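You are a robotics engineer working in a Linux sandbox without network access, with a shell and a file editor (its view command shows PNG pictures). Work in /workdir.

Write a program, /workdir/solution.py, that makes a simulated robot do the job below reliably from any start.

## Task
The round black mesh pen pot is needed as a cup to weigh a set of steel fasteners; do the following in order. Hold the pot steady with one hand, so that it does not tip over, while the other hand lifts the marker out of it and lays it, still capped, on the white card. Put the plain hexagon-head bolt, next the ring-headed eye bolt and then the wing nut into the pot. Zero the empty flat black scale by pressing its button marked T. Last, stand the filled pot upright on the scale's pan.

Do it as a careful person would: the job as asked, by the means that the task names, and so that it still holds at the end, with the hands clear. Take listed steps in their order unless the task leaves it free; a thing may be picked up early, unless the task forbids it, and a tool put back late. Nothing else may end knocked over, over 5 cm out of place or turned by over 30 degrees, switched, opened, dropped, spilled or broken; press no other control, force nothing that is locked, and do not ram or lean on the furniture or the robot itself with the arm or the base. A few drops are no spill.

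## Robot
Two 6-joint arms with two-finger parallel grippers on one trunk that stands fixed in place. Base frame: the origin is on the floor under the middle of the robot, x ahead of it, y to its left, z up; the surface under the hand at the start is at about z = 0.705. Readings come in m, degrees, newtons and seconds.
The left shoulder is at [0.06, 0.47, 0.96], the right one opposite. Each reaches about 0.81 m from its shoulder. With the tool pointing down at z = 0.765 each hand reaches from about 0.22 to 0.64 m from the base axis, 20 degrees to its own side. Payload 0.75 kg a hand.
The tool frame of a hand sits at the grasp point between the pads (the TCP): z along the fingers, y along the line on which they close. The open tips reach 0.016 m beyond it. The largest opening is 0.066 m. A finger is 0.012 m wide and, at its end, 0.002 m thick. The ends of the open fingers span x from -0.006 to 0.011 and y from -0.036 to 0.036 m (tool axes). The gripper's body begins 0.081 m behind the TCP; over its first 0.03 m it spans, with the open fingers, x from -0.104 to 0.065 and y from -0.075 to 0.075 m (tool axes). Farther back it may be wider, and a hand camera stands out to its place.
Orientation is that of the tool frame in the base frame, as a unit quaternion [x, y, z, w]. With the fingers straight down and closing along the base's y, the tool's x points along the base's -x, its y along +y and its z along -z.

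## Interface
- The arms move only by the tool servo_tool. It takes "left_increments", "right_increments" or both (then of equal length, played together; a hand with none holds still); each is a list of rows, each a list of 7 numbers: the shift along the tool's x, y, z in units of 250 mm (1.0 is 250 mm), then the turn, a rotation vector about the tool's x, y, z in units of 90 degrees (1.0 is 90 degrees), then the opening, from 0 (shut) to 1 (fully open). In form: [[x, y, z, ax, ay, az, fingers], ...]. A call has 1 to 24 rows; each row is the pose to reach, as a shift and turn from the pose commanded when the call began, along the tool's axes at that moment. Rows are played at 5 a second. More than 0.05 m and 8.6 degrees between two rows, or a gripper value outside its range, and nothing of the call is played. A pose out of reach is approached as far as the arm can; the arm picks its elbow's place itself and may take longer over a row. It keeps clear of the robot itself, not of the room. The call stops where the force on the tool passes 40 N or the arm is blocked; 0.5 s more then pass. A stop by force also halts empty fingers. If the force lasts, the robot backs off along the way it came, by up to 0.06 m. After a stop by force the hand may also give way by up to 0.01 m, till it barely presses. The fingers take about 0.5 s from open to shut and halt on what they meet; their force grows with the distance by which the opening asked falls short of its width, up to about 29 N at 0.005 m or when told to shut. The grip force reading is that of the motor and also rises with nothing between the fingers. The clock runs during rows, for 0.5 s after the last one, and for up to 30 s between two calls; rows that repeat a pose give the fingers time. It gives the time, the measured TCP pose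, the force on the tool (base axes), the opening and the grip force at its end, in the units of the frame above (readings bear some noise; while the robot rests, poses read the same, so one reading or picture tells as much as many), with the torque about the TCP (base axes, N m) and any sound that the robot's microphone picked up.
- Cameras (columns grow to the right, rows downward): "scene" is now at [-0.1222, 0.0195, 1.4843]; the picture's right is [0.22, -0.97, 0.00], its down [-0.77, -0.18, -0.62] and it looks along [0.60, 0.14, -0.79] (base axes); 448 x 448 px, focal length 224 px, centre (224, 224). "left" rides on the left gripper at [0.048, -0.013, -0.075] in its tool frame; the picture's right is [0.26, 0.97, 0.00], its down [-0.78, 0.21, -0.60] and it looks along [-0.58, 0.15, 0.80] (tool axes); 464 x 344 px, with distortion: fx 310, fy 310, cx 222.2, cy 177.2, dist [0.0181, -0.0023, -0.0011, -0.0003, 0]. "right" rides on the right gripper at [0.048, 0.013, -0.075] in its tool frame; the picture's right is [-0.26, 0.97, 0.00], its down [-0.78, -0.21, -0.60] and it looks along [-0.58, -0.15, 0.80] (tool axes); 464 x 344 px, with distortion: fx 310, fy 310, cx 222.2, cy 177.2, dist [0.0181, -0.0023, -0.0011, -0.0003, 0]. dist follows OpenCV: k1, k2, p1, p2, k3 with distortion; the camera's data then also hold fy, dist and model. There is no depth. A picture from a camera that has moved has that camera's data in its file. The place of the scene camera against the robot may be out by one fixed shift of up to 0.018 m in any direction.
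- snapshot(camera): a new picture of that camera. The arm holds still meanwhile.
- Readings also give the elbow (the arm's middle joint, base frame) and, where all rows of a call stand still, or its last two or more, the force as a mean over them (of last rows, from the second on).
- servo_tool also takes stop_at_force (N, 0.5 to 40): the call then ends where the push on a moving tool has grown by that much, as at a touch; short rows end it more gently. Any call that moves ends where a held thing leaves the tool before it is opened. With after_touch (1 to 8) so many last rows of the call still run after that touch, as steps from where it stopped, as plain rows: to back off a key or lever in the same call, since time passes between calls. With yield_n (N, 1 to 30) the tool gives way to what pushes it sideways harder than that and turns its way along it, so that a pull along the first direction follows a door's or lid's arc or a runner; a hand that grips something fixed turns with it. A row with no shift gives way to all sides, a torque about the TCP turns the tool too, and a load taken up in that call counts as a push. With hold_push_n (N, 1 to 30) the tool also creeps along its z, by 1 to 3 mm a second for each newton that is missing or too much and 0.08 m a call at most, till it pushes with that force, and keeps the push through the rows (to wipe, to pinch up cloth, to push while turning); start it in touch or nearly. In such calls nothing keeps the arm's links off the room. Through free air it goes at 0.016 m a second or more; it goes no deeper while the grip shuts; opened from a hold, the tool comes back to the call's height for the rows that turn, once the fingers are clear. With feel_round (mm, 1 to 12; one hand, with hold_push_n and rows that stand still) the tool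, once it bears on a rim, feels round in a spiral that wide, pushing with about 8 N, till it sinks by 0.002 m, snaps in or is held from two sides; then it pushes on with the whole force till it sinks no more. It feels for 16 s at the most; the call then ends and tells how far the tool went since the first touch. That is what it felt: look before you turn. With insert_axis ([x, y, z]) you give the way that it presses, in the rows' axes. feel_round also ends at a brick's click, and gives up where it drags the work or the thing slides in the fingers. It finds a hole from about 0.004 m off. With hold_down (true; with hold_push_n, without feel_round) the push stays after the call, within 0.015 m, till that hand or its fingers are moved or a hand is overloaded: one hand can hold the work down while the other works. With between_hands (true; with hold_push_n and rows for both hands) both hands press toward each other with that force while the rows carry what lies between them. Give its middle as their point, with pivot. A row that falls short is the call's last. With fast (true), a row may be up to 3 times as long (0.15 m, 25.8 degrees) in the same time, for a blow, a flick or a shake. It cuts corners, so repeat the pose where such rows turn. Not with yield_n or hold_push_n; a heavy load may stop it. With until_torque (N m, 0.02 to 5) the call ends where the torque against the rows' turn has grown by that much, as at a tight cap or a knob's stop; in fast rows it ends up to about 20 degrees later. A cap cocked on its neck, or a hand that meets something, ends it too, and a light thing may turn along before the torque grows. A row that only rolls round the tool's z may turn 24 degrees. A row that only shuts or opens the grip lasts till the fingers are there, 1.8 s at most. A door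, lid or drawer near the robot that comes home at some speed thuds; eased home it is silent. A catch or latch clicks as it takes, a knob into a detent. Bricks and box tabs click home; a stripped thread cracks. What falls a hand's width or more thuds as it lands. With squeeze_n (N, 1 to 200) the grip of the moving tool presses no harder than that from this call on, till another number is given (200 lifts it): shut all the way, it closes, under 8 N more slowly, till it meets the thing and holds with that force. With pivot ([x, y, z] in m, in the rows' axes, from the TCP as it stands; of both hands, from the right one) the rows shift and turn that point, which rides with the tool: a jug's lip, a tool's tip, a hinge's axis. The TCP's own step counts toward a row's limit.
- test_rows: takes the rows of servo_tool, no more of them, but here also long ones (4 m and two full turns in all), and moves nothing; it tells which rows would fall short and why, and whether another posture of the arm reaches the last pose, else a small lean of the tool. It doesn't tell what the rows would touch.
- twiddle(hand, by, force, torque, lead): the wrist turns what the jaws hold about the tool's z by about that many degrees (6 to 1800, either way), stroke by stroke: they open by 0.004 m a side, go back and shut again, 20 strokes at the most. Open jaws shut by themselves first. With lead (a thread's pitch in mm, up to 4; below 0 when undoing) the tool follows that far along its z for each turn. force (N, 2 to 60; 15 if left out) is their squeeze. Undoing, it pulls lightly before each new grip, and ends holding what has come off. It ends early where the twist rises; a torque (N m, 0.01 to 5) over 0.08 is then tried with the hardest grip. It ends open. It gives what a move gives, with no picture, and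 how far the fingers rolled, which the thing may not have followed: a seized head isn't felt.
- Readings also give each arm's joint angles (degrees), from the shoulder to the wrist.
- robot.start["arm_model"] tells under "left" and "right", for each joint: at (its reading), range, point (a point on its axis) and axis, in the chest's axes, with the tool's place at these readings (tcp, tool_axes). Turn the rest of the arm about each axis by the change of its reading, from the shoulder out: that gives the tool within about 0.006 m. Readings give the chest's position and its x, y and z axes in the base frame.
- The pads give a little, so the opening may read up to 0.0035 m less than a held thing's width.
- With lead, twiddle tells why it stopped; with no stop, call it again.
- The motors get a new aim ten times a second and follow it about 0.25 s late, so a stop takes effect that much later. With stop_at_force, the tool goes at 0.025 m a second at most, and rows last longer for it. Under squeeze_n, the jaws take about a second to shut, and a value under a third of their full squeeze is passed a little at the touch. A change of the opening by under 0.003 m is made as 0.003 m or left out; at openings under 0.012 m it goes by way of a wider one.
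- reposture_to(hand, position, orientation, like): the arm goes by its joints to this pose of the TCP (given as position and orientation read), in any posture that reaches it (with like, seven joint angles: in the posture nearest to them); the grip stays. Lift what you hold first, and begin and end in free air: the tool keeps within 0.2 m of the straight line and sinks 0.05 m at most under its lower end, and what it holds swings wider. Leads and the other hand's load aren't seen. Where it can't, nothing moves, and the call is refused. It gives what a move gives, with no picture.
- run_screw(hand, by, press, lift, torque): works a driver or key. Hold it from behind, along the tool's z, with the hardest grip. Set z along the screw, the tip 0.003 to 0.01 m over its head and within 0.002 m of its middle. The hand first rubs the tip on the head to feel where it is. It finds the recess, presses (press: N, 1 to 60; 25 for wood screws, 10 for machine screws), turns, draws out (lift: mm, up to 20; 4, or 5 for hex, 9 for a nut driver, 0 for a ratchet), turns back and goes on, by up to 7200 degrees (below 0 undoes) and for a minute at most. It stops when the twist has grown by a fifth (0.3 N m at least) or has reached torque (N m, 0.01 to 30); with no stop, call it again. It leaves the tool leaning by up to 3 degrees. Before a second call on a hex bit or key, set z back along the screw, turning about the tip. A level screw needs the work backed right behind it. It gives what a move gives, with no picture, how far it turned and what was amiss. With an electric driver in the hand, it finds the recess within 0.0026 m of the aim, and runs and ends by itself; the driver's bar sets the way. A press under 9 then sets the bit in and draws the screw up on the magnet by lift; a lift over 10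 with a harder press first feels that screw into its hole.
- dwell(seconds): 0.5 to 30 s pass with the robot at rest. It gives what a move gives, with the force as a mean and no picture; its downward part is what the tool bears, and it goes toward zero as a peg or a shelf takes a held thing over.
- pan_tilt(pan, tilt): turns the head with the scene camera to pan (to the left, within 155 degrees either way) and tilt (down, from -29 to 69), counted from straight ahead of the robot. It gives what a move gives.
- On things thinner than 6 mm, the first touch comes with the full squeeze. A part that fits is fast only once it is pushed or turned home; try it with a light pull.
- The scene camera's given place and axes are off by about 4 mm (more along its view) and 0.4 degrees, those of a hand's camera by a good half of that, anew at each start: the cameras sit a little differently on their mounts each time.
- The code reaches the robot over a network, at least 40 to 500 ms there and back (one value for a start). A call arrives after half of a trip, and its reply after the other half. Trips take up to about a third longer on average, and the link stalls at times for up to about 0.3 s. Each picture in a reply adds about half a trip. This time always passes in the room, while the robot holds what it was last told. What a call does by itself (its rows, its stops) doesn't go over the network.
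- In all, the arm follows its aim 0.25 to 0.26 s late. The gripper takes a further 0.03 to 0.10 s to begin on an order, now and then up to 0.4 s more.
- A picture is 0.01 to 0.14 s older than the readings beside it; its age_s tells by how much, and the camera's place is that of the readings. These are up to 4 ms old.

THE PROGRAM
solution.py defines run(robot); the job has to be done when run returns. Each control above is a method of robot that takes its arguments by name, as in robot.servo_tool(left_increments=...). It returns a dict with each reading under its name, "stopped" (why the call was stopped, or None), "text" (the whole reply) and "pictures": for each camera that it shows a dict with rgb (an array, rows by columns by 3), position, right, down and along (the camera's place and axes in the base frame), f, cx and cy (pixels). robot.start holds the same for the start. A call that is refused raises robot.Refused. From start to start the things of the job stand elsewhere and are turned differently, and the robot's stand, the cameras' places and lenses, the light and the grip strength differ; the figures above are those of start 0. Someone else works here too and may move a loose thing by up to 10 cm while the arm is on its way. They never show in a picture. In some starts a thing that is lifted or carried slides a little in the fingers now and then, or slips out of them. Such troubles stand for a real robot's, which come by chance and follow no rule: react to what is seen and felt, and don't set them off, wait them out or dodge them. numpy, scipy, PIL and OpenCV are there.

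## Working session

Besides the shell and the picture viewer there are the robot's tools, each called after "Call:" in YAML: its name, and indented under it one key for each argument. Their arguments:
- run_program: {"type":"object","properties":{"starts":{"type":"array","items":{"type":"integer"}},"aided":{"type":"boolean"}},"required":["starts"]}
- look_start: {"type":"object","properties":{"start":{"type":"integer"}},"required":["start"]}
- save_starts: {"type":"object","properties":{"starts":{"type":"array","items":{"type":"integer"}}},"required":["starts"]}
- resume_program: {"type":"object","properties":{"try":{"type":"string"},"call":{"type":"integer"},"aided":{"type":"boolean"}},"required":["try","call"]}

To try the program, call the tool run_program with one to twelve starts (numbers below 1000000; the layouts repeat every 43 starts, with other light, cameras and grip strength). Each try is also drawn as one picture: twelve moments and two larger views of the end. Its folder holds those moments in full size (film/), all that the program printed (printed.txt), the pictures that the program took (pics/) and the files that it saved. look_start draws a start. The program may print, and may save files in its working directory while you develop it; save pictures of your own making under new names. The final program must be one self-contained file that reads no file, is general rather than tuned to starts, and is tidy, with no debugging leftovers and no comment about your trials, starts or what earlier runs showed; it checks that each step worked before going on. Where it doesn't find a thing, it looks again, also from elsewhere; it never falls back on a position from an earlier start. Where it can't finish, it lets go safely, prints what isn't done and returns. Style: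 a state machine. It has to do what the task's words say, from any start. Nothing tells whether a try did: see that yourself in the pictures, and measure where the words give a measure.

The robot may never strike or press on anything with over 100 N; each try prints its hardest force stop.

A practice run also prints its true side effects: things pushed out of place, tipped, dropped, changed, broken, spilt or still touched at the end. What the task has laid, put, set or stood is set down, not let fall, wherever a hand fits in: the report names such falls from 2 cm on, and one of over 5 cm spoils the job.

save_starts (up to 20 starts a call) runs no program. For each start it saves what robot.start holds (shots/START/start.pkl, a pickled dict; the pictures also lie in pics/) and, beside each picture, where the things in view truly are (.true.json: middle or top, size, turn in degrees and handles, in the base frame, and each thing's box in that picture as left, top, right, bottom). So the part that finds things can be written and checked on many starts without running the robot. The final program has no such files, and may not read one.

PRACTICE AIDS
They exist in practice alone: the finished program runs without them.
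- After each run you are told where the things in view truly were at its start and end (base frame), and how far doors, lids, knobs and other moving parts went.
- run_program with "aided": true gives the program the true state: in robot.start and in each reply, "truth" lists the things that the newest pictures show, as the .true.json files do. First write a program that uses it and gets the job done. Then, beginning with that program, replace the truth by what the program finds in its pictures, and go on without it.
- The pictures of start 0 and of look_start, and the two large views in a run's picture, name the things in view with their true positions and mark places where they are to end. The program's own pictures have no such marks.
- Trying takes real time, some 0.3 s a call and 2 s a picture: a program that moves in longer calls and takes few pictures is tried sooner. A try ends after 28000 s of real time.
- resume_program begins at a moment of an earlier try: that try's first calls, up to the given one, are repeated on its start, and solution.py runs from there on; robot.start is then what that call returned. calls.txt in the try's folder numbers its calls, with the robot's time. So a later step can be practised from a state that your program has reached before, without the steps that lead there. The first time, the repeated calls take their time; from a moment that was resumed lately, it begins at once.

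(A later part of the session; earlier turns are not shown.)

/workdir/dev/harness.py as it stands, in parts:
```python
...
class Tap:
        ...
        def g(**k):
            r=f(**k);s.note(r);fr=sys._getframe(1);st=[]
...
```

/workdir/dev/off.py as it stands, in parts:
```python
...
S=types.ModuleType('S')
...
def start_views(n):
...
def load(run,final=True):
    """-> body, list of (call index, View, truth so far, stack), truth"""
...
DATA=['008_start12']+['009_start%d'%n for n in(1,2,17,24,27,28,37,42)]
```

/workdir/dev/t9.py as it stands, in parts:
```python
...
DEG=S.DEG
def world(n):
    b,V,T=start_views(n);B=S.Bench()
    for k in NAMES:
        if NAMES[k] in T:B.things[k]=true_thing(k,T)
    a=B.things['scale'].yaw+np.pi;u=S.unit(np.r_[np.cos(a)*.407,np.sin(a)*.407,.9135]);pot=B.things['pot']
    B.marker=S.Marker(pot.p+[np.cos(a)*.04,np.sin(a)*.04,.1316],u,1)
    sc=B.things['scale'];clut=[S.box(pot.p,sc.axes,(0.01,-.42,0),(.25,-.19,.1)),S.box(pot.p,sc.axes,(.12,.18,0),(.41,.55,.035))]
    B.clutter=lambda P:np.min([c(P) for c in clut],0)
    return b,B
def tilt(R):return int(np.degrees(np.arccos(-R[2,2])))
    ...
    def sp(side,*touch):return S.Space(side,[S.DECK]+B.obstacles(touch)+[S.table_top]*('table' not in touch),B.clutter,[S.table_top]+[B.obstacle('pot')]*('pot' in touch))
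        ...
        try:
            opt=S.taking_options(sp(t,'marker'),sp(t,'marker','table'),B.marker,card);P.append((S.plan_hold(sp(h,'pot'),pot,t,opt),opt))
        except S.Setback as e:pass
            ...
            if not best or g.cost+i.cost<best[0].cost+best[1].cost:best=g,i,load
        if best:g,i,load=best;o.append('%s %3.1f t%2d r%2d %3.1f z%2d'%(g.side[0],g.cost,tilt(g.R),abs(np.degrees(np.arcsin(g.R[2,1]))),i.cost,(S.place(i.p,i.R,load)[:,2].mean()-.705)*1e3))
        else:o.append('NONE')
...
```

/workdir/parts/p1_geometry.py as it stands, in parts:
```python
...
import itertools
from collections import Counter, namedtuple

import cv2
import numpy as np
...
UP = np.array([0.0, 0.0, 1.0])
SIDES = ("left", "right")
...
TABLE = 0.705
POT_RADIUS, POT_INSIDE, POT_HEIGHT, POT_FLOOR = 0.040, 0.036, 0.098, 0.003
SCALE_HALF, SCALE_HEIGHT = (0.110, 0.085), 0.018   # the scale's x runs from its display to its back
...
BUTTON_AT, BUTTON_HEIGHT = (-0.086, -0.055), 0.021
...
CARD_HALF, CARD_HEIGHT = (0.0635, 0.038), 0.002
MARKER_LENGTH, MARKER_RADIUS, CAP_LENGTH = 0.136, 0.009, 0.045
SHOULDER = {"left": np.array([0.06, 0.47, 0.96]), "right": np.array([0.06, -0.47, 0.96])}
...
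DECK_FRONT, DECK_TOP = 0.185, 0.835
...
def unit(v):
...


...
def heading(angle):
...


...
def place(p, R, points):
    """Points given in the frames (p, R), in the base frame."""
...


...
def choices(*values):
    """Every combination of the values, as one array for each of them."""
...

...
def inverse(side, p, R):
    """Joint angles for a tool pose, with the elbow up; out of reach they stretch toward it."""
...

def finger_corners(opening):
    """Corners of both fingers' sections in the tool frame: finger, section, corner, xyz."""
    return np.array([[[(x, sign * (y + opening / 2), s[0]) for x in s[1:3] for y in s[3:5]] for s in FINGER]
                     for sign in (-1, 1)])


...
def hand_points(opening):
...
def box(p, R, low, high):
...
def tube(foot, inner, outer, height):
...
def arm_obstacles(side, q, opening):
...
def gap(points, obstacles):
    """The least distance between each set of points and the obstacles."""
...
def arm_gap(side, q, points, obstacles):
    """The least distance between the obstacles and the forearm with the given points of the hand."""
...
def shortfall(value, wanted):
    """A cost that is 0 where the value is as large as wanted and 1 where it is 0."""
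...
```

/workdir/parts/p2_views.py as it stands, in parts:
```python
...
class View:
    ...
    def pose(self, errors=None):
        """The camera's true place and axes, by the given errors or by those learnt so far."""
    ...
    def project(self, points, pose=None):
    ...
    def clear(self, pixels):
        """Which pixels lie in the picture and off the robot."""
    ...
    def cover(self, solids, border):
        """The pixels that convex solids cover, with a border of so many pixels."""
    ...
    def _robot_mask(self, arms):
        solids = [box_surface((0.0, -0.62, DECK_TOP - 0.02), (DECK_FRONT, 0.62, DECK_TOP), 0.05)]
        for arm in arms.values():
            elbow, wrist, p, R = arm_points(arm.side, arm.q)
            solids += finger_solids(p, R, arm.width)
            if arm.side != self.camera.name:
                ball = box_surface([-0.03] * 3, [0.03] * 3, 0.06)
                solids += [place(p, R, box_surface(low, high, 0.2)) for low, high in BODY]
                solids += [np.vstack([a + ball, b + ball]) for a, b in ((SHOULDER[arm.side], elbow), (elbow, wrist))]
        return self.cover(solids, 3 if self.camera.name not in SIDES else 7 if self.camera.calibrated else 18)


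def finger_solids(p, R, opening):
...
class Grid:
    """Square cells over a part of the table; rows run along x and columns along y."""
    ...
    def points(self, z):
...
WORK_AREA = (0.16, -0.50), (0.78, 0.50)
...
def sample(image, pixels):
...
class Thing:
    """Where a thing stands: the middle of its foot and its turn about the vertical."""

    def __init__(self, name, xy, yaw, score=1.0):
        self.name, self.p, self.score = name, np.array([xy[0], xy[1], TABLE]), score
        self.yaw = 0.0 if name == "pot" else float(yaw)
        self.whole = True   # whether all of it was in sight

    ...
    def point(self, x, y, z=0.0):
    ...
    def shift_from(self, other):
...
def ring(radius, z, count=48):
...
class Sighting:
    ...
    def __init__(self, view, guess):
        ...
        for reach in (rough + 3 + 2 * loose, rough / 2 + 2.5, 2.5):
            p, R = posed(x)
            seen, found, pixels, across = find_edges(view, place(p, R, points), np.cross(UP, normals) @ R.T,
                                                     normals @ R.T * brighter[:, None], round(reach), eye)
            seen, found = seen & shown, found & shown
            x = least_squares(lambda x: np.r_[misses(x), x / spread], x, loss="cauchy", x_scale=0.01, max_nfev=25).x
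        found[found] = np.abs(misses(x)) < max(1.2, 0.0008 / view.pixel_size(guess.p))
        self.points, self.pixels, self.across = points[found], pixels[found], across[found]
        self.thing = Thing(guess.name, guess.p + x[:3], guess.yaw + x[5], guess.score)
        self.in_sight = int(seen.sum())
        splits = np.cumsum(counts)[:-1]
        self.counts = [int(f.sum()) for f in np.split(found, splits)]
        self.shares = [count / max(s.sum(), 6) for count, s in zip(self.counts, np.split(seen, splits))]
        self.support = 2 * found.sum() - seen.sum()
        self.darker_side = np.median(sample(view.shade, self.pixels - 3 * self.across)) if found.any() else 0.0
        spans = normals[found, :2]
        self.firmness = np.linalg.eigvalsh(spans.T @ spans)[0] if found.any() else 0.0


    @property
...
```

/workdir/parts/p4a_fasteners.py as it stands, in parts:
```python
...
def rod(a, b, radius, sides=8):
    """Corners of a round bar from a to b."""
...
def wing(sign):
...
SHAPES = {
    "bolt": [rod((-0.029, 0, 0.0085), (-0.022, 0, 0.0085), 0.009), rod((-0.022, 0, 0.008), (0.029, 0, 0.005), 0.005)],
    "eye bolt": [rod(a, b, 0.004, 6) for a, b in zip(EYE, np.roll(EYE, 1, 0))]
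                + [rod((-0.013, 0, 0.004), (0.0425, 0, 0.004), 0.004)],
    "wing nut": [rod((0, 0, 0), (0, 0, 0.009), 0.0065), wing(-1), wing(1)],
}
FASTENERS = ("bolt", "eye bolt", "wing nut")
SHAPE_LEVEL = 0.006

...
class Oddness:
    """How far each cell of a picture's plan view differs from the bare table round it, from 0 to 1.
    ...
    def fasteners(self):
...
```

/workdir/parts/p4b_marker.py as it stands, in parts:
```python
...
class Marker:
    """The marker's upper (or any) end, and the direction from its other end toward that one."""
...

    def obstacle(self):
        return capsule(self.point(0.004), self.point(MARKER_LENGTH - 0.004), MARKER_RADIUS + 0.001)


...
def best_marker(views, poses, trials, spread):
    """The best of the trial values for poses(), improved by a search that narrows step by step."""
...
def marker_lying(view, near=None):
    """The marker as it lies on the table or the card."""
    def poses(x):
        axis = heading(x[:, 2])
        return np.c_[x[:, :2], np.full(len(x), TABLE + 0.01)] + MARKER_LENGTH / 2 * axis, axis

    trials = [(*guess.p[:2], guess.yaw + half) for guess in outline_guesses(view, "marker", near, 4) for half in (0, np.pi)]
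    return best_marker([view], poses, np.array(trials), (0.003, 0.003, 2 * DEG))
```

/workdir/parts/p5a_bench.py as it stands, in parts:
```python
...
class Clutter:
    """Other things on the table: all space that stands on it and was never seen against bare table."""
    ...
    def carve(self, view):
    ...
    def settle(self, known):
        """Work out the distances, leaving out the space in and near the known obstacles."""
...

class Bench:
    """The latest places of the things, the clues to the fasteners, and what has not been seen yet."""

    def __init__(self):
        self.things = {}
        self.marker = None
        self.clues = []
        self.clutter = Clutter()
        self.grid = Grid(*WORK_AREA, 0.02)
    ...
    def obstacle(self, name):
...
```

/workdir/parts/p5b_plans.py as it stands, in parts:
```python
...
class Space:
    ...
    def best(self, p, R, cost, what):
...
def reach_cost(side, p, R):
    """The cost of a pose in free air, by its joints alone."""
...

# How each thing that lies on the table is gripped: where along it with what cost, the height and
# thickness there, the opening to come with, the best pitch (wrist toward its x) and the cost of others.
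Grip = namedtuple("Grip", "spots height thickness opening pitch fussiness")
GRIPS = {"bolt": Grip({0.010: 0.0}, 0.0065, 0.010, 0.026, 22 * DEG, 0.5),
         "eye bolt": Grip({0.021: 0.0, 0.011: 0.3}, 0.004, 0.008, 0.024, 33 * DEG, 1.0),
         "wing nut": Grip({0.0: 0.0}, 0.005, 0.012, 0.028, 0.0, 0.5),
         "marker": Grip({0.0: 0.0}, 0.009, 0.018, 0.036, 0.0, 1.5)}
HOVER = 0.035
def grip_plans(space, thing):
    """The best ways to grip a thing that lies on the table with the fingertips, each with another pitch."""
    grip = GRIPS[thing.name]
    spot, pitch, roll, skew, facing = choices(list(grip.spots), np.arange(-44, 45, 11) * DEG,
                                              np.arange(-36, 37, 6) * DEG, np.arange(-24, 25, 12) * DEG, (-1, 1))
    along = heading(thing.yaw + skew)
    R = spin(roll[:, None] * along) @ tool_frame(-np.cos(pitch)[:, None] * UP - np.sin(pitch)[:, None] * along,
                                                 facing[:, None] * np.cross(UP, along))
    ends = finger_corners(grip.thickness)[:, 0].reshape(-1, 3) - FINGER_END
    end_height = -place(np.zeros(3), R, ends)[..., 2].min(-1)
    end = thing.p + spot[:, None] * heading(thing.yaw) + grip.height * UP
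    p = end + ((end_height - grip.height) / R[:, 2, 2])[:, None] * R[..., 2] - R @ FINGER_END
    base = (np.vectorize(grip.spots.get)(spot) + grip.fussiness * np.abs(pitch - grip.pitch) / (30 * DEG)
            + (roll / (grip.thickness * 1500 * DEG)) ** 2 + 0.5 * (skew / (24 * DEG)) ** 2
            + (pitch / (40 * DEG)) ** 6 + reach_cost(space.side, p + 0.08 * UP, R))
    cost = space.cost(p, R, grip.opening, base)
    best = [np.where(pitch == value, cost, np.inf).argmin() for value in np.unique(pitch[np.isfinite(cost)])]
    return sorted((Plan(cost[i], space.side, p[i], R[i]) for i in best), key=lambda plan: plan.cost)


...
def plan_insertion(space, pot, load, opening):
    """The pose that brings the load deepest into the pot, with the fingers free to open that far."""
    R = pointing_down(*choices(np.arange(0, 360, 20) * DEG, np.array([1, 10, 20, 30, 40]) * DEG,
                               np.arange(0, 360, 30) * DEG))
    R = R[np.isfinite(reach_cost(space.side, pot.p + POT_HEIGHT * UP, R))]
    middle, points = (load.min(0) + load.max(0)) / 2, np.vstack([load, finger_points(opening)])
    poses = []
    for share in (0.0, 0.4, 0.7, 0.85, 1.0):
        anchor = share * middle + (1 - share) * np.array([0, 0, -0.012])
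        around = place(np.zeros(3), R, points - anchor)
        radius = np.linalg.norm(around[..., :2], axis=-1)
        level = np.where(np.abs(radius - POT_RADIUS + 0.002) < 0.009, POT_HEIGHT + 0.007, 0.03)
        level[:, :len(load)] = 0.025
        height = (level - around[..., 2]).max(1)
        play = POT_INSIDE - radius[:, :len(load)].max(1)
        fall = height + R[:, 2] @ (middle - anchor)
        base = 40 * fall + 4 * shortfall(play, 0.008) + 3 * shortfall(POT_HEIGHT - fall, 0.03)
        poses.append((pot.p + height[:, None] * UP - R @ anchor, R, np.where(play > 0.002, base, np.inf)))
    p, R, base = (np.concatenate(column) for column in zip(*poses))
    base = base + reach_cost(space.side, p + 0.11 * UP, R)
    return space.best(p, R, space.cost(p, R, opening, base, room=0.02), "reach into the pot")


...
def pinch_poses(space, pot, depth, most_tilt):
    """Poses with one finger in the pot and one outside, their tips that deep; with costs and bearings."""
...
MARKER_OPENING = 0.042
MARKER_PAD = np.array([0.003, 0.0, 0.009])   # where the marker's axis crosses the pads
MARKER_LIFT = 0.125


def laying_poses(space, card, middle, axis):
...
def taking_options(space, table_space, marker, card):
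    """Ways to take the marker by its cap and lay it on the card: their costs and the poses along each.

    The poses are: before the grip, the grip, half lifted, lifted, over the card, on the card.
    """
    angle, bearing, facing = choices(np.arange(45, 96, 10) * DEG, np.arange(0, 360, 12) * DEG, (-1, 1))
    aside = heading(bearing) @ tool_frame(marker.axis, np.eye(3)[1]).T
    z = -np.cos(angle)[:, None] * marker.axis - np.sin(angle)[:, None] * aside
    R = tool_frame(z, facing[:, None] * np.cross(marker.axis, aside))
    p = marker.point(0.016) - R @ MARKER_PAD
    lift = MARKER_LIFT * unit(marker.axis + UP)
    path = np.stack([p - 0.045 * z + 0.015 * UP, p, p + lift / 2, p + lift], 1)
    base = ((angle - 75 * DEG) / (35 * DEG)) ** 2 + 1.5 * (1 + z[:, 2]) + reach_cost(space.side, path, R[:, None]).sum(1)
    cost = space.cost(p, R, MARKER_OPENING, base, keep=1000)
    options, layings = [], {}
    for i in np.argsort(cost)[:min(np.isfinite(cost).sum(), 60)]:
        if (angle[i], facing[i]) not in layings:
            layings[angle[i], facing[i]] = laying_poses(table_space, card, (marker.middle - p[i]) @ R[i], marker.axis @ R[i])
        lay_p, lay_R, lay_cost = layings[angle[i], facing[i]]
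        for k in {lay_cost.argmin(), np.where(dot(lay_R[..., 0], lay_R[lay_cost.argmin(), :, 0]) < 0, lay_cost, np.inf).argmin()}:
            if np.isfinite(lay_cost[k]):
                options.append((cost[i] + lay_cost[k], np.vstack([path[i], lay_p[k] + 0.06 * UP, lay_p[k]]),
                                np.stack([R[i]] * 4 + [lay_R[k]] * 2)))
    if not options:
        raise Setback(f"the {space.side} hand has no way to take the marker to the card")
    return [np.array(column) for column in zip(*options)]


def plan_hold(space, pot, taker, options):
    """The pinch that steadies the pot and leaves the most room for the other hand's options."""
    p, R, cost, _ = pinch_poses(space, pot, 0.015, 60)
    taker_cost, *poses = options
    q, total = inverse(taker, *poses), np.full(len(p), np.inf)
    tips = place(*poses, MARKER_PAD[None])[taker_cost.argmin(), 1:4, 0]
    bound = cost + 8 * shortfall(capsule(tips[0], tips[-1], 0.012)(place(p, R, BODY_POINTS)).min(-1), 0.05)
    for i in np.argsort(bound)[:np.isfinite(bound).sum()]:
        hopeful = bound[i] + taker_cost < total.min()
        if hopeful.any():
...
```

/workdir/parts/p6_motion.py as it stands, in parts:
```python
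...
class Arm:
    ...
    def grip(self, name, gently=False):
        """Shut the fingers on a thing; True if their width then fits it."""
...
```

View /workdir/dev/s.png

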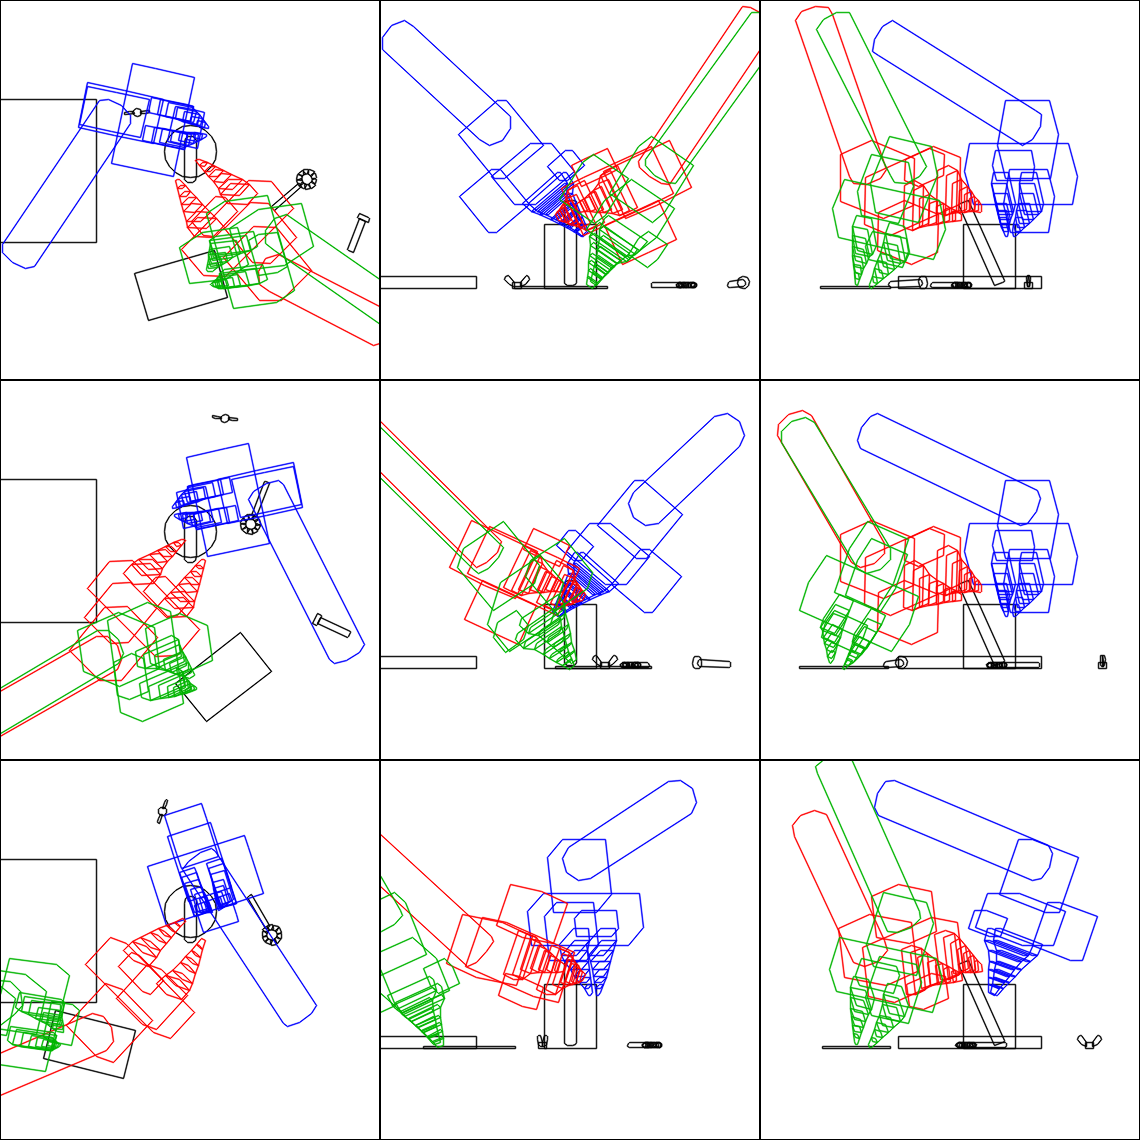

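```bash
cd /workdir; python3 - <<'EOF'
f='parts/p5b_plans.py';s=open(f).read()
a=s.index('def plan_hold(')
s=s[:a]+'''def plan_hold(space, pot, marker, taker, options):
    """The pinch that steadies the pot and leaves the most room for the marker and the hand that takes it."""
    p, R, cost, _ = pinch_poses(space, pot, 0.015, 60)
    rising = [Marker(marker.top + share * marker_lift(marker), marker.axis, 1.0).obstacle() for share in (0, 0.3, 0.6, 1)]
    cost = cost + 8 * shortfall(gap(place(p, R, hand_points(0.01)), rising), 0.025)
    taker_cost, *poses = options
    q, total = inverse(taker, *poses), np.full(len(p), np.inf)
    for i in np.argsort(cost)[:np.isfinite(cost).sum()]:
        hopeful = cost[i] + taker_cost < total.min()
        if hopeful.any():
            holder = arm_obstacles(space.side, inverse(space.side, p[i], R[i]), 0.01)
            room = arm_gap(taker, q[hopeful], hand_points(MARKER_OPENING), holder).min(1)
            total[i] = cost[i] + np.where(room > 0.01, taker_cost[hopeful] + 10 * shortfall(room, 0.035), np.inf).min()
    return space.best(p, R, total, "hold the pot beside the other hand")
'''
s=s.replace('''MARKER_LIFT = 0.125

''','''

def marker_lift(marker):
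    """The move that takes the marker out of the pot: steeper than its axis, so that it leaves the rim."""
    return 0.125 * unit(marker.axis + 0.6 * UP)

''').replace("lift = MARKER_LIFT * unit(marker.axis + UP)","lift = marker_lift(marker)")
s=s.replace('''# How each thing that lies on the table is gripped: where along it with what cost, the height and
# thickness there, the opening to come with, the best pitch (wrist toward its x) and the cost of others.
Grip = namedtuple("Grip", "spots height thickness opening pitch fussiness")
GRIPS = {"bolt": Grip({0.010: 0.0}, 0.0065, 0.010, 0.026, 22 * DEG, 0.5),
         "eye bolt": Grip({0.021: 0.0, 0.011: 0.3}, 0.004, 0.008, 0.024, 33 * DEG, 1.0),
         "wing nut": Grip({0.0: 0.0}, 0.005, 0.012, 0.028, 0.0, 0.5),
         "marker": Grip({0.0: 0.0}, 0.009, 0.018, 0.036, 0.0, 1.5)}''','''# How each thing that lies on the table is gripped: where along it, its height and thickness there, the
# opening to come with, the best pitch (wrist toward its x), and how far askew the fingers may shut on it.
Grip = namedtuple("Grip", "spot height thickness opening pitch skew")
GRIPS = {"bolt": Grip(0.012, 0.006, 0.010, 0.028, 30 * DEG, 30 * DEG),
         "eye bolt": Grip(0.020, 0.004, 0.008, 0.026, 33 * DEG, 30 * DEG),
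         "wing nut": Grip(0.0, 0.005, 0.012, 0.030, 0.0, 45 * DEG),
         "marker": Grip(0.0, 0.009, 0.018, 0.038, 0.0, 15 * DEG)}''')
s=s.replace('''    spot, pitch, roll, skew, facing = choices(list(grip.spots), np.arange(-44, 45, 11) * DEG,
                                              np.arange(-36, 37, 6) * DEG, np.arange(-24, 25, 12) * DEG, (-1, 1))''','''    pitch, roll, skew, facing = choices(np.arange(-44, 45, 11) * DEG, np.arange(-36, 37, 6) * DEG,
                                        np.linspace(-grip.skew, grip.skew, 7), (-1, 1))''')
s=s.replace("end = thing.p + spot[:, None] * heading(thing.yaw) + grip.height * UP","end = thing.point(grip.spot, 0, grip.height)")
s=s.replace('''    base = (np.vectorize(grip.spots.get)(spot) + grip.fussiness * np.abs(pitch - grip.pitch) / (30 * DEG)
            + (roll / (grip.thickness * 1500 * DEG)) ** 2 + 0.5 * (skew / (24 * DEG)) ** 2
            + (pitch / (40 * DEG)) ** 6 + reach_cost(space.side, p + 0.08 * UP, R))''','''    base = (np.abs(pitch - grip.pitch) / (60 * DEG) + (pitch / (42 * DEG)) ** 6 + (skew / grip.skew) ** 2
            + (roll / (grip.thickness * 1800 * DEG)) ** 2 + reach_cost(space.side, p + 0.08 * UP, R))''')
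s=s.replace("level = np.where(np.abs(radius - POT_RADIUS + 0.002) < 0.009, POT_HEIGHT + 0.007, 0.03)","level = np.where(np.abs(radius - POT_RADIUS + 0.002) < 0.0065, POT_HEIGHT + 0.005, 0.03)")
s=s.replace("base = 40 * fall + 4 * shortfall(play, 0.008) + 3 * shortfall(POT_HEIGHT - fall, 0.03)","base = 40 * fall + 5 * shortfall(play, 0.014) + 3 * shortfall(POT_HEIGHT - fall, 0.03)")
s=s.replace("np.array([1, 10, 20, 30, 40]) * DEG,\n                               np.arange(0, 360, 30) * DEG))","np.array([1, 9, 18, 27, 36, 45]) * DEG,\n                               np.arange(0, 360, 20) * DEG))")
open(f,'w').write(s)
f='dev/t9.py';s=open(f).read()
s=s.replace("S.plan_hold(sp(h,'pot'),pot,t,opt)","S.plan_hold(sp(h,'pot'),pot,B.marker,t,opt)")
s=s.replace("o.append('%s %3.1f t%2d r%2d %3.1f z%2d'%(g.side[0],g.cost,tilt(g.R),abs(np.degrees(np.arcsin(g.R[2,1]))),i.cost,(S.place(i.p,i.R,load)[:,2].mean()-.705)*1e3))",
"L=S.place(i.p,i.R,load);o.append('%s %3.1f t%2d r%2d %3.1f z%2d p%2d'%(g.side[0],g.cost,tilt(g.R),abs(np.degrees(np.arcsin(g.R[2,1]))),i.cost,((L[:,2].min()+L[:,2].max())/2-.705)*1e3,36-1e3*np.linalg.norm((L-pot.p)[:,:2],axis=1).max()))").replace("' '*24","' '*26")
s=s.replace("b,V,T=start_views(n);B=S.Bench()","b,V,T=start_views(n);B=S.Bench()\n    for r in DATA:\n        if r.endswith('start%d'%n):T={**pickle.load(open('/workdir/dev/truths.pkl','rb'))[r],**T}")
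s=s.replace("if best:g,i,load=best;L","if best:g,i,load=best;L")
open(f,'w').write(s)
EOF
cd dev; python3 - <<'EOF'
from off import *
pickle.dump({r:load(r)[2] for r in DATA},open('truths.pkl','wb'))
EOF
(python3 t9.py $(seq 0 21) > /tmp/a.txt 2>&1 & python3 t9.py $(seq 22 42) > /tmp/b.txt 2>&1; wait); cat /tmp/a.txt /tmp/b.txt
```

```text
 0 | hold l  7.9 t39 | r 0.3 t21 r 0 3.6 z75 p10 | r 0.3 t32 r 0 2.9 z65 p11 | l 0.4 t21 r 0 3.4 z76 p17 | carry 0.0 l t0 | T 0.0 3s
 1 | hold l  5.4 t39 | r 0.3 t32 r 0 4.3 z84 p13 | r 0.5 t32 r 0 3.6 z77 p16 | l 1.9 t26 r24 3.1 z75 p15 | carry 0.0 l t0 | T 0.1 2s
 2 | hold r 11.3 t39 | r 0.3 t32 r 0 2.9 z71 p12 | r 6.7 t16 r12 4.4 z81 p 8 | r 4.2 t39 r24 3.0 z71 p18 | carry 5.0 l t48 | T 0.0 3s
 3 | hold l  5.5 t39 | l 1.6 t16 r12 5.0 z72 p 5 | r 0.5 t22 r 6 3.4 z72 p12 | l 1.0 t17 r18 3.2 z76 p16 | carry 0.0 l t0 | T 0.1 2s
 4 | hold l  5.1 t39 | r 0.5 t33 r 6 4.2 z83 p13 | r 1.8 t33 r 6 3.5 z76 p15 | l 1.7 t23 r24 3.1 z75 p15 | carry 0.0 l t0 | T 0.1 1s
 5 | hold r  9.4 t39 | r 0.7 t10 r 0 5.0 z74 p 5 | r 3.0 t44 r 0 7.6 z97 p 7 | r 3.3 t32 r24 3.0 z71 p16 | carry 0.8 l t23 | T 0.0 3s
 6 | hold l 11.2 t50 | r 0.3 t32 r 0 3.0 z73 p13 | r 6.0 t12 r 6 4.6 z81 p 8 | l 2.6 t32 r24 4.3 z86 p16 | carry 0.8 l t23 | T 0.0 2s
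 7 | hold l  6.1 t39 | r 1.0 t16 r12 5.0 z87 p11 | r 1.5 t24 r12 3.3 z72 p12 | l 0.2 t 6 r 6 3.5 z79 p16 | carry 0.0 l t0 | T 0.1 1s
 8 | hold l  7.9 t39 | l 1.8 t20 r18 3.8 z76 p 9 | r 1.4 t12 r12 7.0 z82 p 2 |                            | carry 0.0 l t0 | T 0.0 2s
 9 | hold r  8.5 t39 | l 0.6 t33 r 6 3.0 z72 p13 | r 2.8 t12 r12 7.0 z81 p 2 | NONE | carry 0.8 l t23 | T 0.0 2s
10 | hold l  6.8 t39 | r 0.3 t32 r 0 4.3 z84 p13 | r 1.1 t33 r 6 3.5 z76 p15 | l 3.9 t39 r24 3.1 z75 p19 | carry 0.0 l t0 | T 0.1 2s
11 | hold l  6.8 t39 | r 1.8 t12 r12 6.3 z87 p 8 | r 5.1 t37 r18 10.6 z110 p11 | l 0.5 t12 r12 3.4 z78 p16 | carry 0.0 l t0 | T 0.1 1s
12 | hold r 10.7 t29 | r 1.3 t32 r 0 4.6 z77 p 7 | r 4.4 t44 r 6 7.4 z96 p 7 | r 3.2 t28 r18 3.0 z73 p17 | carry 1.2 r t23 | T 0.0 4s
13 | hold l  6.1 t39 | r 0.4 t22 r 6 4.5 z86 p13 | r 4.0 t34 r11 10.6 z107 p 9 | l 0.1 t 6 r 6 3.5 z79 p16 | carry 0.0 l t0 | T 0.1 2s
14 | hold l  5.4 t39 | r 0.6 t33 r 6 4.2 z83 p13 | r 3.5 t34 r12 10.4 z107 p 9 | l 0.5 t12 r12 3.4 z77 p16 | carry 0.0 l t0 | T 0.1 2s
15 | hold l 10.2 t39 | l 1.1 t16 r12 4.2 z80 p 9 | r 7.7 t28 r18 3.4 z77 p14 | l 1.9 t28 r18 3.6 z75 p16 | carry 0.1 l t0 | T 0.0 2s
16 | hold l 11.3 t50 | r 0.8 t16 r11 4.2 z80 p 9 | r 1.9 t22 r 6 3.6 z72 p 8 |                            | carry 0.8 l t23 | T 0.0 2s
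17 | hold l  5.2 t39 | r 0.3 t32 r 0 4.3 z84 p13 | r 2.1 t12 r12 7.3 z82 p 2 | l 0.1 t 6 r 6 3.5 z79 p16 | carry 0.0 l t0 | T 0.1 2s
18 | hold r 12.2 t39 | r 0.7 t10 r 0 5.0 z74 p 5 | r 5.4 t12 r 6 4.6 z81 p 8 | r 2.8 t34 r11 3.1 z74 p18 | carry 0.8 l t23 | T 0.0 3s
19 | hold l  5.9 t39 | r 0.3 t32 r 0 4.3 z84 p13 | r 0.3 t21 r 0 3.4 z73 p12 | l 0.5 t21 r 0 3.1 z75 p18 | carry 0.0 l t0 | T 0.1 1s
20 | hold l  5.6 t39 | r 1.8 t17 r18 6.1 z86 p 8 | r 0.8 t22 r 6 3.4 z72 p12 | l 0.2 t 6 r 6 3.5 z79 p16 | carry 0.0 l t0 | T 0.1 2s
21 | hold l 15.1 t39 | l 0.6 t21 r 0 3.3 z76 p12 | r 0.6 t22 r 5 4.3 z76 p13 | l 3.9 t34 r11 3.2 z74 p18 | carry 0.0 l t0 | T 0.0 2s
22 | hold l  9.4 t39 | r 0.7 t10 r 0 4.0 z78 p 9 | r 0.3 t32 r 0 2.9 z65 p11 |                            | carry 0.0 l t0 | T 0.0 2s
23 | hold r  8.7 t39 | r 0.4 t12 r 6 4.2 z81 p 9 | r 0.2 t21 r 0 3.6 z72 p 8 | r 2.9 t33 r 6 3.2 z75 p18 | carry 0.8 l t23 | T 0.0 3s
24 | hold r  7.9 t39 | r 0.7 t22 r 6 3.4 z74 p10 | r 0.8 t32 r 0 2.7 z67 p13 | r 3.3 t26 r24 3.0 z72 p16 | carry 5.0 l t48 | T 0.0 3s
25 | hold l  8.0 t39 |                            | l 1.3 t34 r12 2.9 z64 p10 | l 6.0 t39 r24 3.0 z71 p18 | carry 0.0 l t0 | T 0.0 3s
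26 | hold l  5.4 t39 | r 0.5 t33 r 6 4.2 z83 p13 | r 1.3 t22 r 6 11.0 z108 p 7 | l 0.0 t 0 r 0 3.6 z80 p16 | carry 0.0 l t0 | T 0.1 1s
27 | hold l  9.0 t39 | l 1.9 t24 r12 4.7 z74 p 6 | r 11.3 t37 r18 13.5 z117 p10 | NONE | carry 0.0 l t0 | T 0.0 1s
28 | hold l  5.1 t39 | r 0.4 t33 r 5 4.2 z83 p13 | r 4.1 t34 r12 10.6 z107 p 9 | l 3.5 t37 r18 3.2 z77 p19 | carry 0.0 l t0 | T 0.1 2s
29 | hold l  9.2 t39 | r 0.5 t 0 r 0 6.1 z88 p 8 | r 1.1 t33 r 6 3.2 z72 p14 | l 5.3 t37 r18 3.6 z81 p18 | carry 0.1 l t0 | T 0.0 2s
30 | hold r  8.0 t39 |                            | r 3.0 t44 r 0 7.6 z97 p 7 | l 0.9 t24 r12 4.6 z88 p16 | carry 0.8 l t23 | T 0.0 2s
31 | hold l 13.3 t39 | l 0.4 t33 r 6 2.9 z72 p13 | r 0.3 t21 r 0 6.4 z86 p 7 | l 1.5 t 6 r 6 3.3 z75 p16 | carry 0.0 l t0 | T 0.0 2s
32 | hold l  5.1 t39 | r 0.4 t22 r 6 4.0 z80 p12 | r 2.4 t12 r12 7.3 z82 p 2 | l 0.5 t 6 r 6 3.5 z79 p16 | carry 0.0 l t0 | T 0.1 2s
33 | hold r 10.7 t50 |                            | r 3.7 t21 r 0 12.0 z109 p 5 | l 1.2 t24 r12 3.2 z74 p16 | carry 0.0 l t0 | T 0.0 2s
34 | hold r  9.5 t39 | r 1.1 t12 r12 5.1 z67 p 4 | r 3.8 t44 r 6 2.6 z63 p12 | l 2.9 t33 r 6 3.4 z75 p18 | carry 0.0 l t0 | T 0.2 4s
35 | hold l 10.5 t39 | r 0.3 t32 r 0 4.3 z84 p13 | r 1.6 t33 r 6 10.8 z108 p 9 | l 0.4 t 6 r 6 3.5 z79 p16 | carry 0.0 l t0 | T 0.1 2s
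36 | hold l  9.4 t39 | r 0.2 t21 r 0 4.6 z87 p13 | r 2.6 t33 r 5 10.8 z108 p 9 | l 0.9 t17 r18 3.2 z76 p16 | carry 0.0 l t0 | T 0.1 2s
37 | hold r 10.3 t39 | r 0.4 t32 r 0 2.9 z71 p13 | r 2.3 t12 r12 7.0 z82 p 2 | l 0.4 t21 r 0 3.3 z76 p17 | carry 0.0 l t0 | T 0.1 5s
38 | hold l 11.9 t39 | r 0.6 t32 r 0 3.0 z73 p13 | r 3.4 t44 r 6 7.4 z96 p 7 | l 2.6 t31 r30 3.4 z76 p13 | carry 0.1 l t7 | T 0.0 2s
39 | hold l  8.5 t39 | r 0.3 t32 r 0 3.0 z73 p13 | r 0.9 t22 r 6 3.6 z78 p13 | l 1.0 t22 r 6 3.2 z75 p16 | carry 0.0 l t0 | T 0.0 3s
40 | hold l  5.1 t39 | r 1.1 t12 r 6 7.1 z89 p 6 | r 0.2 t21 r 0 3.8 z79 p12 | l 1.6 t34 r12 3.3 z78 p19 | carry 0.0 l t0 | T 0.1 2s
41 | hold l 16.1 t39 | r 0.3 t32 r 0 3.0 z73 p13 | r 1.2 t24 r12 3.5 z78 p14 |                            | carry 0.0 l t0 | T 0.0 2s
42 | hold l  5.4 t39 | r 2.2 t28 r18 4.3 z85 p14 | r 0.2 t32 r 0 3.6 z77 p16 | l 1.0 t24 r12 3.3 z78 p14 | carry 0.0 l t0 | T 0.1 1s
```

```bash
cd /workdir; python3 - <<'EOF'
f='parts/p5b_plans.py';s=open(f).read()
s=s.replace("np.array([1, 9, 18, 27, 36, 45]) * DEG,\n","np.arange(1, 66, 9) * DEG,\n")
open(f,'w').write(s)
EOF
cd dev; (python3 t9.py 2 3 5 8 9 11 12 > /tmp/a.txt 2>&1 & python3 t9.py 15 17 25 27 28 33 37 > /tmp/b.txt 2>&1; wait); cat /tmp/a.txt /tmp/b.txt; python3 - <<'EOF'
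from off import *
exec(open('t9.py').read().split("for n in map")[0].split('DEG=S.DEG')[1]);DEG=S.DEG
for n in range(43):
    b,B=world(n);p=B.things['pot'].p
    print(n,p[:2],' '.join('%s d%3.0f L%.2f R%.2f'%(k[:3],1e3*np.linalg.norm(t.p-p),*[np.linalg.norm((t.p-S.SHOULDER[s])[:2]) for s in S.SIDES]) for k,t in B.things.items() if k in S.FASTENERS+('card',))) if n in(2,5,6,9,11,15,18,25,27,29,33) else 0
EOF
```

```text
 2 | hold r 11.3 t39 | r 0.3 t32 r 0 2.8 z71 p13 | r 6.7 t16 r12 4.3 z85 p13 | r 4.2 t39 r24 3.0 z71 p18 | carry 5.0 l t48 | T 0.0 3s
 3 | hold l  5.5 t39 | l 1.6 t16 r12 4.9 z71 p 5 | r 0.5 t22 r 6 3.3 z73 p13 | l 1.0 t17 r18 3.3 z77 p16 | carry 0.0 l t0 | T 0.1 2s
 5 | hold r  9.4 t39 | r 0.7 t10 r 0 5.0 z74 p 5 | r 3.0 t44 r 0 7.6 z97 p 8 | r 3.3 t32 r24 3.0 z71 p16 | carry 0.8 l t23 | T 0.0 4s
 8 | hold l  7.9 t39 | l 1.8 t20 r18 3.8 z77 p 9 | r 1.4 t12 r12 5.4 z91 p12 |                            | carry 0.0 l t0 | T 0.0 2s
 9 | hold r  8.5 t39 | l 0.6 t33 r 6 3.0 z73 p13 | r 1.5 t12 r 6 6.3 z89 p 6 | NONE | carry 0.8 l t23 | T 0.0 2s
11 | hold l  6.8 t39 | r 1.8 t12 r12 6.3 z87 p 8 | r 5.1 t37 r18 10.7 z110 p12 | l 0.5 t12 r12 3.4 z78 p16 | carry 0.0 l t0 | T 0.1 2s
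12 | hold r 10.7 t29 | r 1.3 t32 r 0 4.6 z77 p 7 | r 4.4 t44 r 6 7.4 z96 p 8 | r 3.2 t28 r18 3.0 z73 p17 | carry 1.2 r t23 | T 0.0 5s
15 | hold l 10.2 t39 | l 1.1 t16 r12 4.2 z81 p 9 | r 7.7 t28 r18 3.5 z78 p15 | l 1.9 t28 r18 3.5 z78 p17 | carry 0.1 l t0 | T 0.0 2s
17 | hold l  5.2 t39 | r 0.3 t32 r 0 4.3 z82 p15 | r 2.1 t12 r12 5.4 z91 p12 | l 0.1 t 6 r 6 3.5 z79 p16 | carry 0.0 l t0 | T 0.1 2s
25 | hold l  8.0 t39 |                            | r 1.2 t33 r 6 2.9 z65 p11 | l 6.0 t39 r24 3.0 z71 p18 | carry 0.0 l t0 | T 0.0 3s
27 | hold l  9.0 t39 | l 1.9 t24 r12 4.7 z74 p 6 | r 11.3 t37 r18 12.4 z114 p13 | NONE | carry 0.0 l t0 | T 0.0 1s
28 | hold l  5.1 t39 | r 0.4 t33 r 5 4.2 z81 p15 | r 6.9 t31 r29 6.9 z88 p 5 | l 3.5 t37 r18 3.3 z77 p19 | carry 0.0 l t0 | T 0.1 2s
33 | hold r 10.7 t50 |                            | r 3.7 t21 r 0 8.9 z91 p 2 | l 1.2 t24 r12 3.2 z74 p16 | carry 0.0 l t0 | T 0.0 2s
37 | hold r 10.3 t39 | r 0.4 t32 r 0 2.9 z71 p13 | r 2.3 t12 r12 5.4 z91 p12 | l 0.4 t21 r 0 3.3 z76 p17 | carry 0.0 l t0 | T 0.1 5s
2 [ 0.5 -0.1] car d230 L0.66 R0.39 bol d262 L0.84 R0.33 eye d108 L0.82 R0.55 win d182 L0.87 R0.69
5 [ 0.45 -0.05] car d203 L0.50 R0.52 bol d300 L0.79 R0.28 eye d102 L0.72 R0.49 win d178 L0.80 R0.67
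6 [ 0.45 -0.05] car d207 L0.53 R0.48 bol d199 L0.66 R0.39 eye d144 L0.79 R0.55 win d 97 L0.64 R0.67
9 [ 0.45 -0.05] car d187 L0.51 R0.53 bol d170 L0.63 R0.42 eye d160 L0.75 R0.43 win d 87 L0.70 R0.64
11 [0.495 0.071] car d153 L0.59 R0.54 bol d281 L0.84 R0.58 eye d 95 L0.68 R0.66 win d211 L0.58 R0.90
15 [0.5  0.05] car d209 L0.48 R0.57 bol d234 L0.58 R0.47 eye d131 L0.74 R0.65 win d111 L0.62 R0.79
18 [ 0.45 -0.05] car d170 L0.52 R0.52 bol d227 L0.72 R0.35 eye d144 L0.79 R0.58 win d108 L0.74 R0.63
25 [0.45 0.05] car d230 L0.41 R0.58 eye d124 L0.63 R0.53 win d275 L0.69 R0.91
27 [0.5 0.1] car d127 L0.47 R0.67 bol d266 L0.49 R0.52 eye d121 L0.68 R0.67 win d 96 L0.66 R0.77
29 [0.5  0.05] car d211 L0.54 R0.52 bol d267 L0.76 R0.44 eye d179 L0.69 R0.51 win d205 L0.69 R0.88
33 [0.45 0.05] car d202 L0.42 R0.61 eye d105 L0.67 R0.60 win d162 L0.63 R0.80
```

```bash
cd /workdir; grep -n SAFE_LEVEL dev/old_p5.py | head -3; python3 - <<'EOF'
def sub(f,*pairs):
    s=open(f).read()
    for a,b in pairs:
        assert a in s,(f,a)
        s=s.replace(a,b)
    open(f,'w').write(s)
sub('parts/p1_geometry.py',('from collections import Counter, namedtuple\n','from collections import Counter, namedtuple\nfrom enum import Enum\n'))
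sub('parts/p2_views.py',
('''            solids += finger_solids(p, R, arm.width)
''','''            solids += finger_solids(p, R, arm.width) + [place(p, R, arm.load)]
'''),
('''if found.any() else 0.0


    @property
    def convincing''','''if found.any() else 0.0

    @property
    def convincing'''),
('''    def __init__(self, name, xy, yaw, score=1.0):
        self.name, self.p, self.score = name, np.array([xy[0], xy[1], TABLE]), score''','''    def __init__(self, name, xy, yaw, score=1.0, level=TABLE):
        self.name, self.p, self.score = name, np.array([xy[0], xy[1], level]), score'''),
("self.thing = Thing(guess.name, guess.p + x[:3], guess.yaw + x[5], guess.score)","self.thing = Thing(guess.name, guess.p + x[:3], guess.yaw + x[5], guess.score, guess.p[2])"))
sub('parts/p4a_fasteners.py',
('''wing(-1), wing(1)],
}''','''wing(-1), wing(1)],
    "marker": [rod((x, 0, MARKER_RADIUS), (x + MARKER_LENGTH / 4, 0, MARKER_RADIUS), MARKER_RADIUS)
               for x in MARKER_LENGTH * np.arange(-2, 2) / 4],
}'''))
sub('parts/p4b_marker.py',
('''    return best_marker([view], poses, np.array(trials), (0.003, 0.003, 2 * DEG))''','''    marker = best_marker([view], poses, np.array(trials), (0.003, 0.003, 2 * DEG))
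    return Thing("marker", marker.middle, np.arctan2(marker.axis[1], marker.axis[0]), marker.score)'''),
('''    def obstacle(self):''','''    def corners(self):
        return np.vstack([rod(*self.point(MARKER_LENGTH * np.array([k, k + 1]) / 4), MARKER_RADIUS) for k in range(4)])

    def obstacle(self):'''))

s=open('parts/p5a_bench.py').read()
s=s[:s.index('class Bench:')]+'''SURE = 0.7   # the score from which a fastener that is all in sight is taken for what it looks like


class Bench:
    """The latest places of the things, the clues to the fasteners, and what has not been seen yet."""

    def __init__(self):
        self.things = {}       # what stands or lies on the table, by name
        self.marker = None     # the marker while it stands in the pot
        self.clues = []
        self.potted = []
        self.clutter = Clutter()
        self.grid = Grid(*WORK_AREA, 0.02)
        self.unseen = np.ones(self.grid.shape)

    def obstacle(self, name):
        thing = self.things[name]
        if name == "pot":
            return tube(thing.p, -1.0, POT_RADIUS, POT_HEIGHT)
        half = {"scale": (*SCALE_HALF, SCALE_HEIGHT), "card": (*CARD_HALF, CARD_HEIGHT)}.get(name)
        half = half or np.abs(np.vstack(SHAPES[name])).max(0)
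        return box(thing.p, thing.axes, np.negative(half), half)

    def obstacles(self, without=()):
        found = [self.obstacle(name) for name in self.things if name not in ("card", *without)]
        return found + ([self.marker.obstacle()] if self.marker and "marker" not in without else [])

    def hidden(self, view):
        """The pixels in which known things could be taken for a fastener."""
        solids = [self.marker.corners()] if self.marker else []
        if marker := self.things.get("marker"):
            solids.append(place(marker.p, marker.axes, np.vstack(SHAPES["marker"])))
        if pot := self.things.get("pot"):
            solids.append(rod(pot.p, pot.p + POT_HEIGHT * UP, POT_RADIUS + 0.002, 16))
        if scale := self.things.get("scale"):
            corners = np.stack(choices((-1, 1), (-1, 1), (0, 1)), -1) * (*SCALE_HALF, BUTTON_HEIGHT)
            solids.append(place(scale.p, scale.axes, corners))
        if card := self.things.get("card"):
            corners = place(card.p, card.axes, np.stack(choices((-1, 1), (-1, 1), 0), -1) * (*CARD_HALF, 0) * 0.93)
            solids += [rod(corner, corner + CARD_HEIGHT * UP, 0.014) for corner in corners]
        return view.cover(solids, 3)

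    def take_in(self, view):
        """Learn what a picture tells of clutter and fasteners. Gives the fasteners that it shows for sure."""
        self.clutter.carve(view)
        self.clutter.settle([self.obstacle(name) for name in ("pot", "scale") if name in self.things])
        if view.camera.name not in SIDES:
            return {}
        hidden, eye = self.hidden(view), view.pose()[0]
        cells = self.grid.points(TABLE)
        pixels = view.project(cells[..., None, :] + ring(0.03, 0.0, 6)[0])
        shown = (view.clear(pixels) & (sample(hidden.astype(np.float32), pixels) == 0)).all(-1)
        self.unseen[shown & (unit(eye - cells)[..., 2] > 0.68)] *= 0.1
        found = sorted(Oddness(view, Grid(*WORK_AREA, 0.001), hidden).fasteners(), key=lambda thing: thing.score)
        self.clues += found
        sure = {thing.name: thing for thing in found if thing.whole and thing.score >= SURE}
        self.things.update({name: thing for name, thing in sure.items() if name not in self.potted})
        return sure

    def clue(self, name, visited):
        """The likeliest place of a fastener by what has been seen; it is given only once."""
        others = [self.things[other] for other in FASTENERS if other != name and other in self.things]
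        clues = [c for c in self.clues if c.score > 0.45 and all(c.shift_from(other) > 0.03 for other in others)
                 and sum(np.linalg.norm(c.p - place) < 0.03 for place in visited) < 1 + 2 * (c.name == name)]
        clue = self.things.get(name) or max(clues, key=lambda c: c.score + 0.2 * (c.name == name), default=None)
        if clue:
            self.forget(clue, name)
        return clue

    def forget(self, thing, name):
        self.things.pop(name, None)
        self.clues = [clue for clue in self.clues if clue.shift_from(thing) > 0.03]

    def doubt(self, centre, radius):
        """The table round this place has to be seen anew."""
        self.unseen[np.linalg.norm(self.grid.points(TABLE)[..., :2] - centre[:2], axis=-1) < radius] = 1.0

    def next_to_search(self, centre, radius):
        """The middle of the part of the table that is likeliest to show something new."""
        cells = self.grid.points(TABLE)
        near = np.exp(-(np.linalg.norm(cells[..., :2] - centre[:2], axis=-1) / radius) ** 2 / 2)
        free = np.where(self.clutter(cells + 0.005 * UP) > 0, 1.0, 0.2)
        usable = (shoulder_distances(cells).min(0) < 0.76) & (cells[..., 0] > DECK_FRONT + 0.02)
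        weights = gaussian_filter(self.unseen * near * free * usable, 2.0)
        best = np.unravel_index(weights.argmax(), weights.shape)
        self.unseen[np.linalg.norm(cells - cells[best], axis=-1) < 0.07] *= 0.4
        return cells[best]

    def places_for_pot(self, count=4):
        """Free places on the table, well apart from each other, that both hands reach best."""
        cells = self.grid.points(TABLE).reshape(-1, 3)
        small = [self.obstacle(name) for name in self.things if name in FASTENERS]
        large = [self.obstacle(name) for name in self.things if name not in ("pot", *FASTENERS)] + [self.clutter]
        room = gap(cells[:, None] + 0.005 * UP, large) - POT_RADIUS
        cost = np.where((room > 0.02) & (cells[:, 0] > DECK_FRONT + 0.11), shortfall(room, 0.06), np.inf)
        cost += 12 * shoulder_distances(cells).max(0) + 3 * np.linalg.norm(cells - self.things["pot"].p, axis=-1)
        if small:
            room = gap(cells[:, None], small) - POT_RADIUS
            cost += np.where(room > 0.03, 6 * shortfall(room, 0.12), np.inf)
        places = []
        while len(places) < count and np.isfinite(cost).any():
            places.append(cells[cost.argmin()])
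            cost[np.linalg.norm(cells - places[-1], axis=-1) < 0.05] = np.inf
        return places
'''
open('parts/p5a_bench.py','w').write(s)
sub('parts/p1_geometry.py',('''def finger_corners(opening):''','''def shoulder_distances(points):
    return np.array([np.linalg.norm(points[..., :2] - SHOULDER[side][:2], axis=-1) for side in SIDES])


def finger_corners(opening):'''))
EOF
sed -n 1,200p parts/p5b_plans.py | grep -n "def " 
```

```text
9:SAFE_LEVEL = TABLE + 0.17              # above everything that stands in the work area
18:def travel(a, b):
25:    def __init__(self, side, obstacles, clutter, touched=()):
28:    def cost(self, p, R, opening, base=0.0, load=NO_LOAD, room=0.025, keep=400):
45:    def best(self, p, R, cost, what):
52:def reach_cost(side, p, R):
58:def look_poses(side, target, distances, leans, sight):
69:def plan_look(arm, space, target, radius, distances, screens, shunned=()):
85:def plan_route(arm, goal, space, wanted=0.035):
118:def grip_plans(space, thing):
137:def held_points(thing, p, R):
147:def plan_insertion(space, pot, load, opening):
170:def plan_press(space, scale):
181:def pinch_poses(space, pot, depth, most_tilt):
199:def carry_poses(space, pot, scale, p, R):
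```

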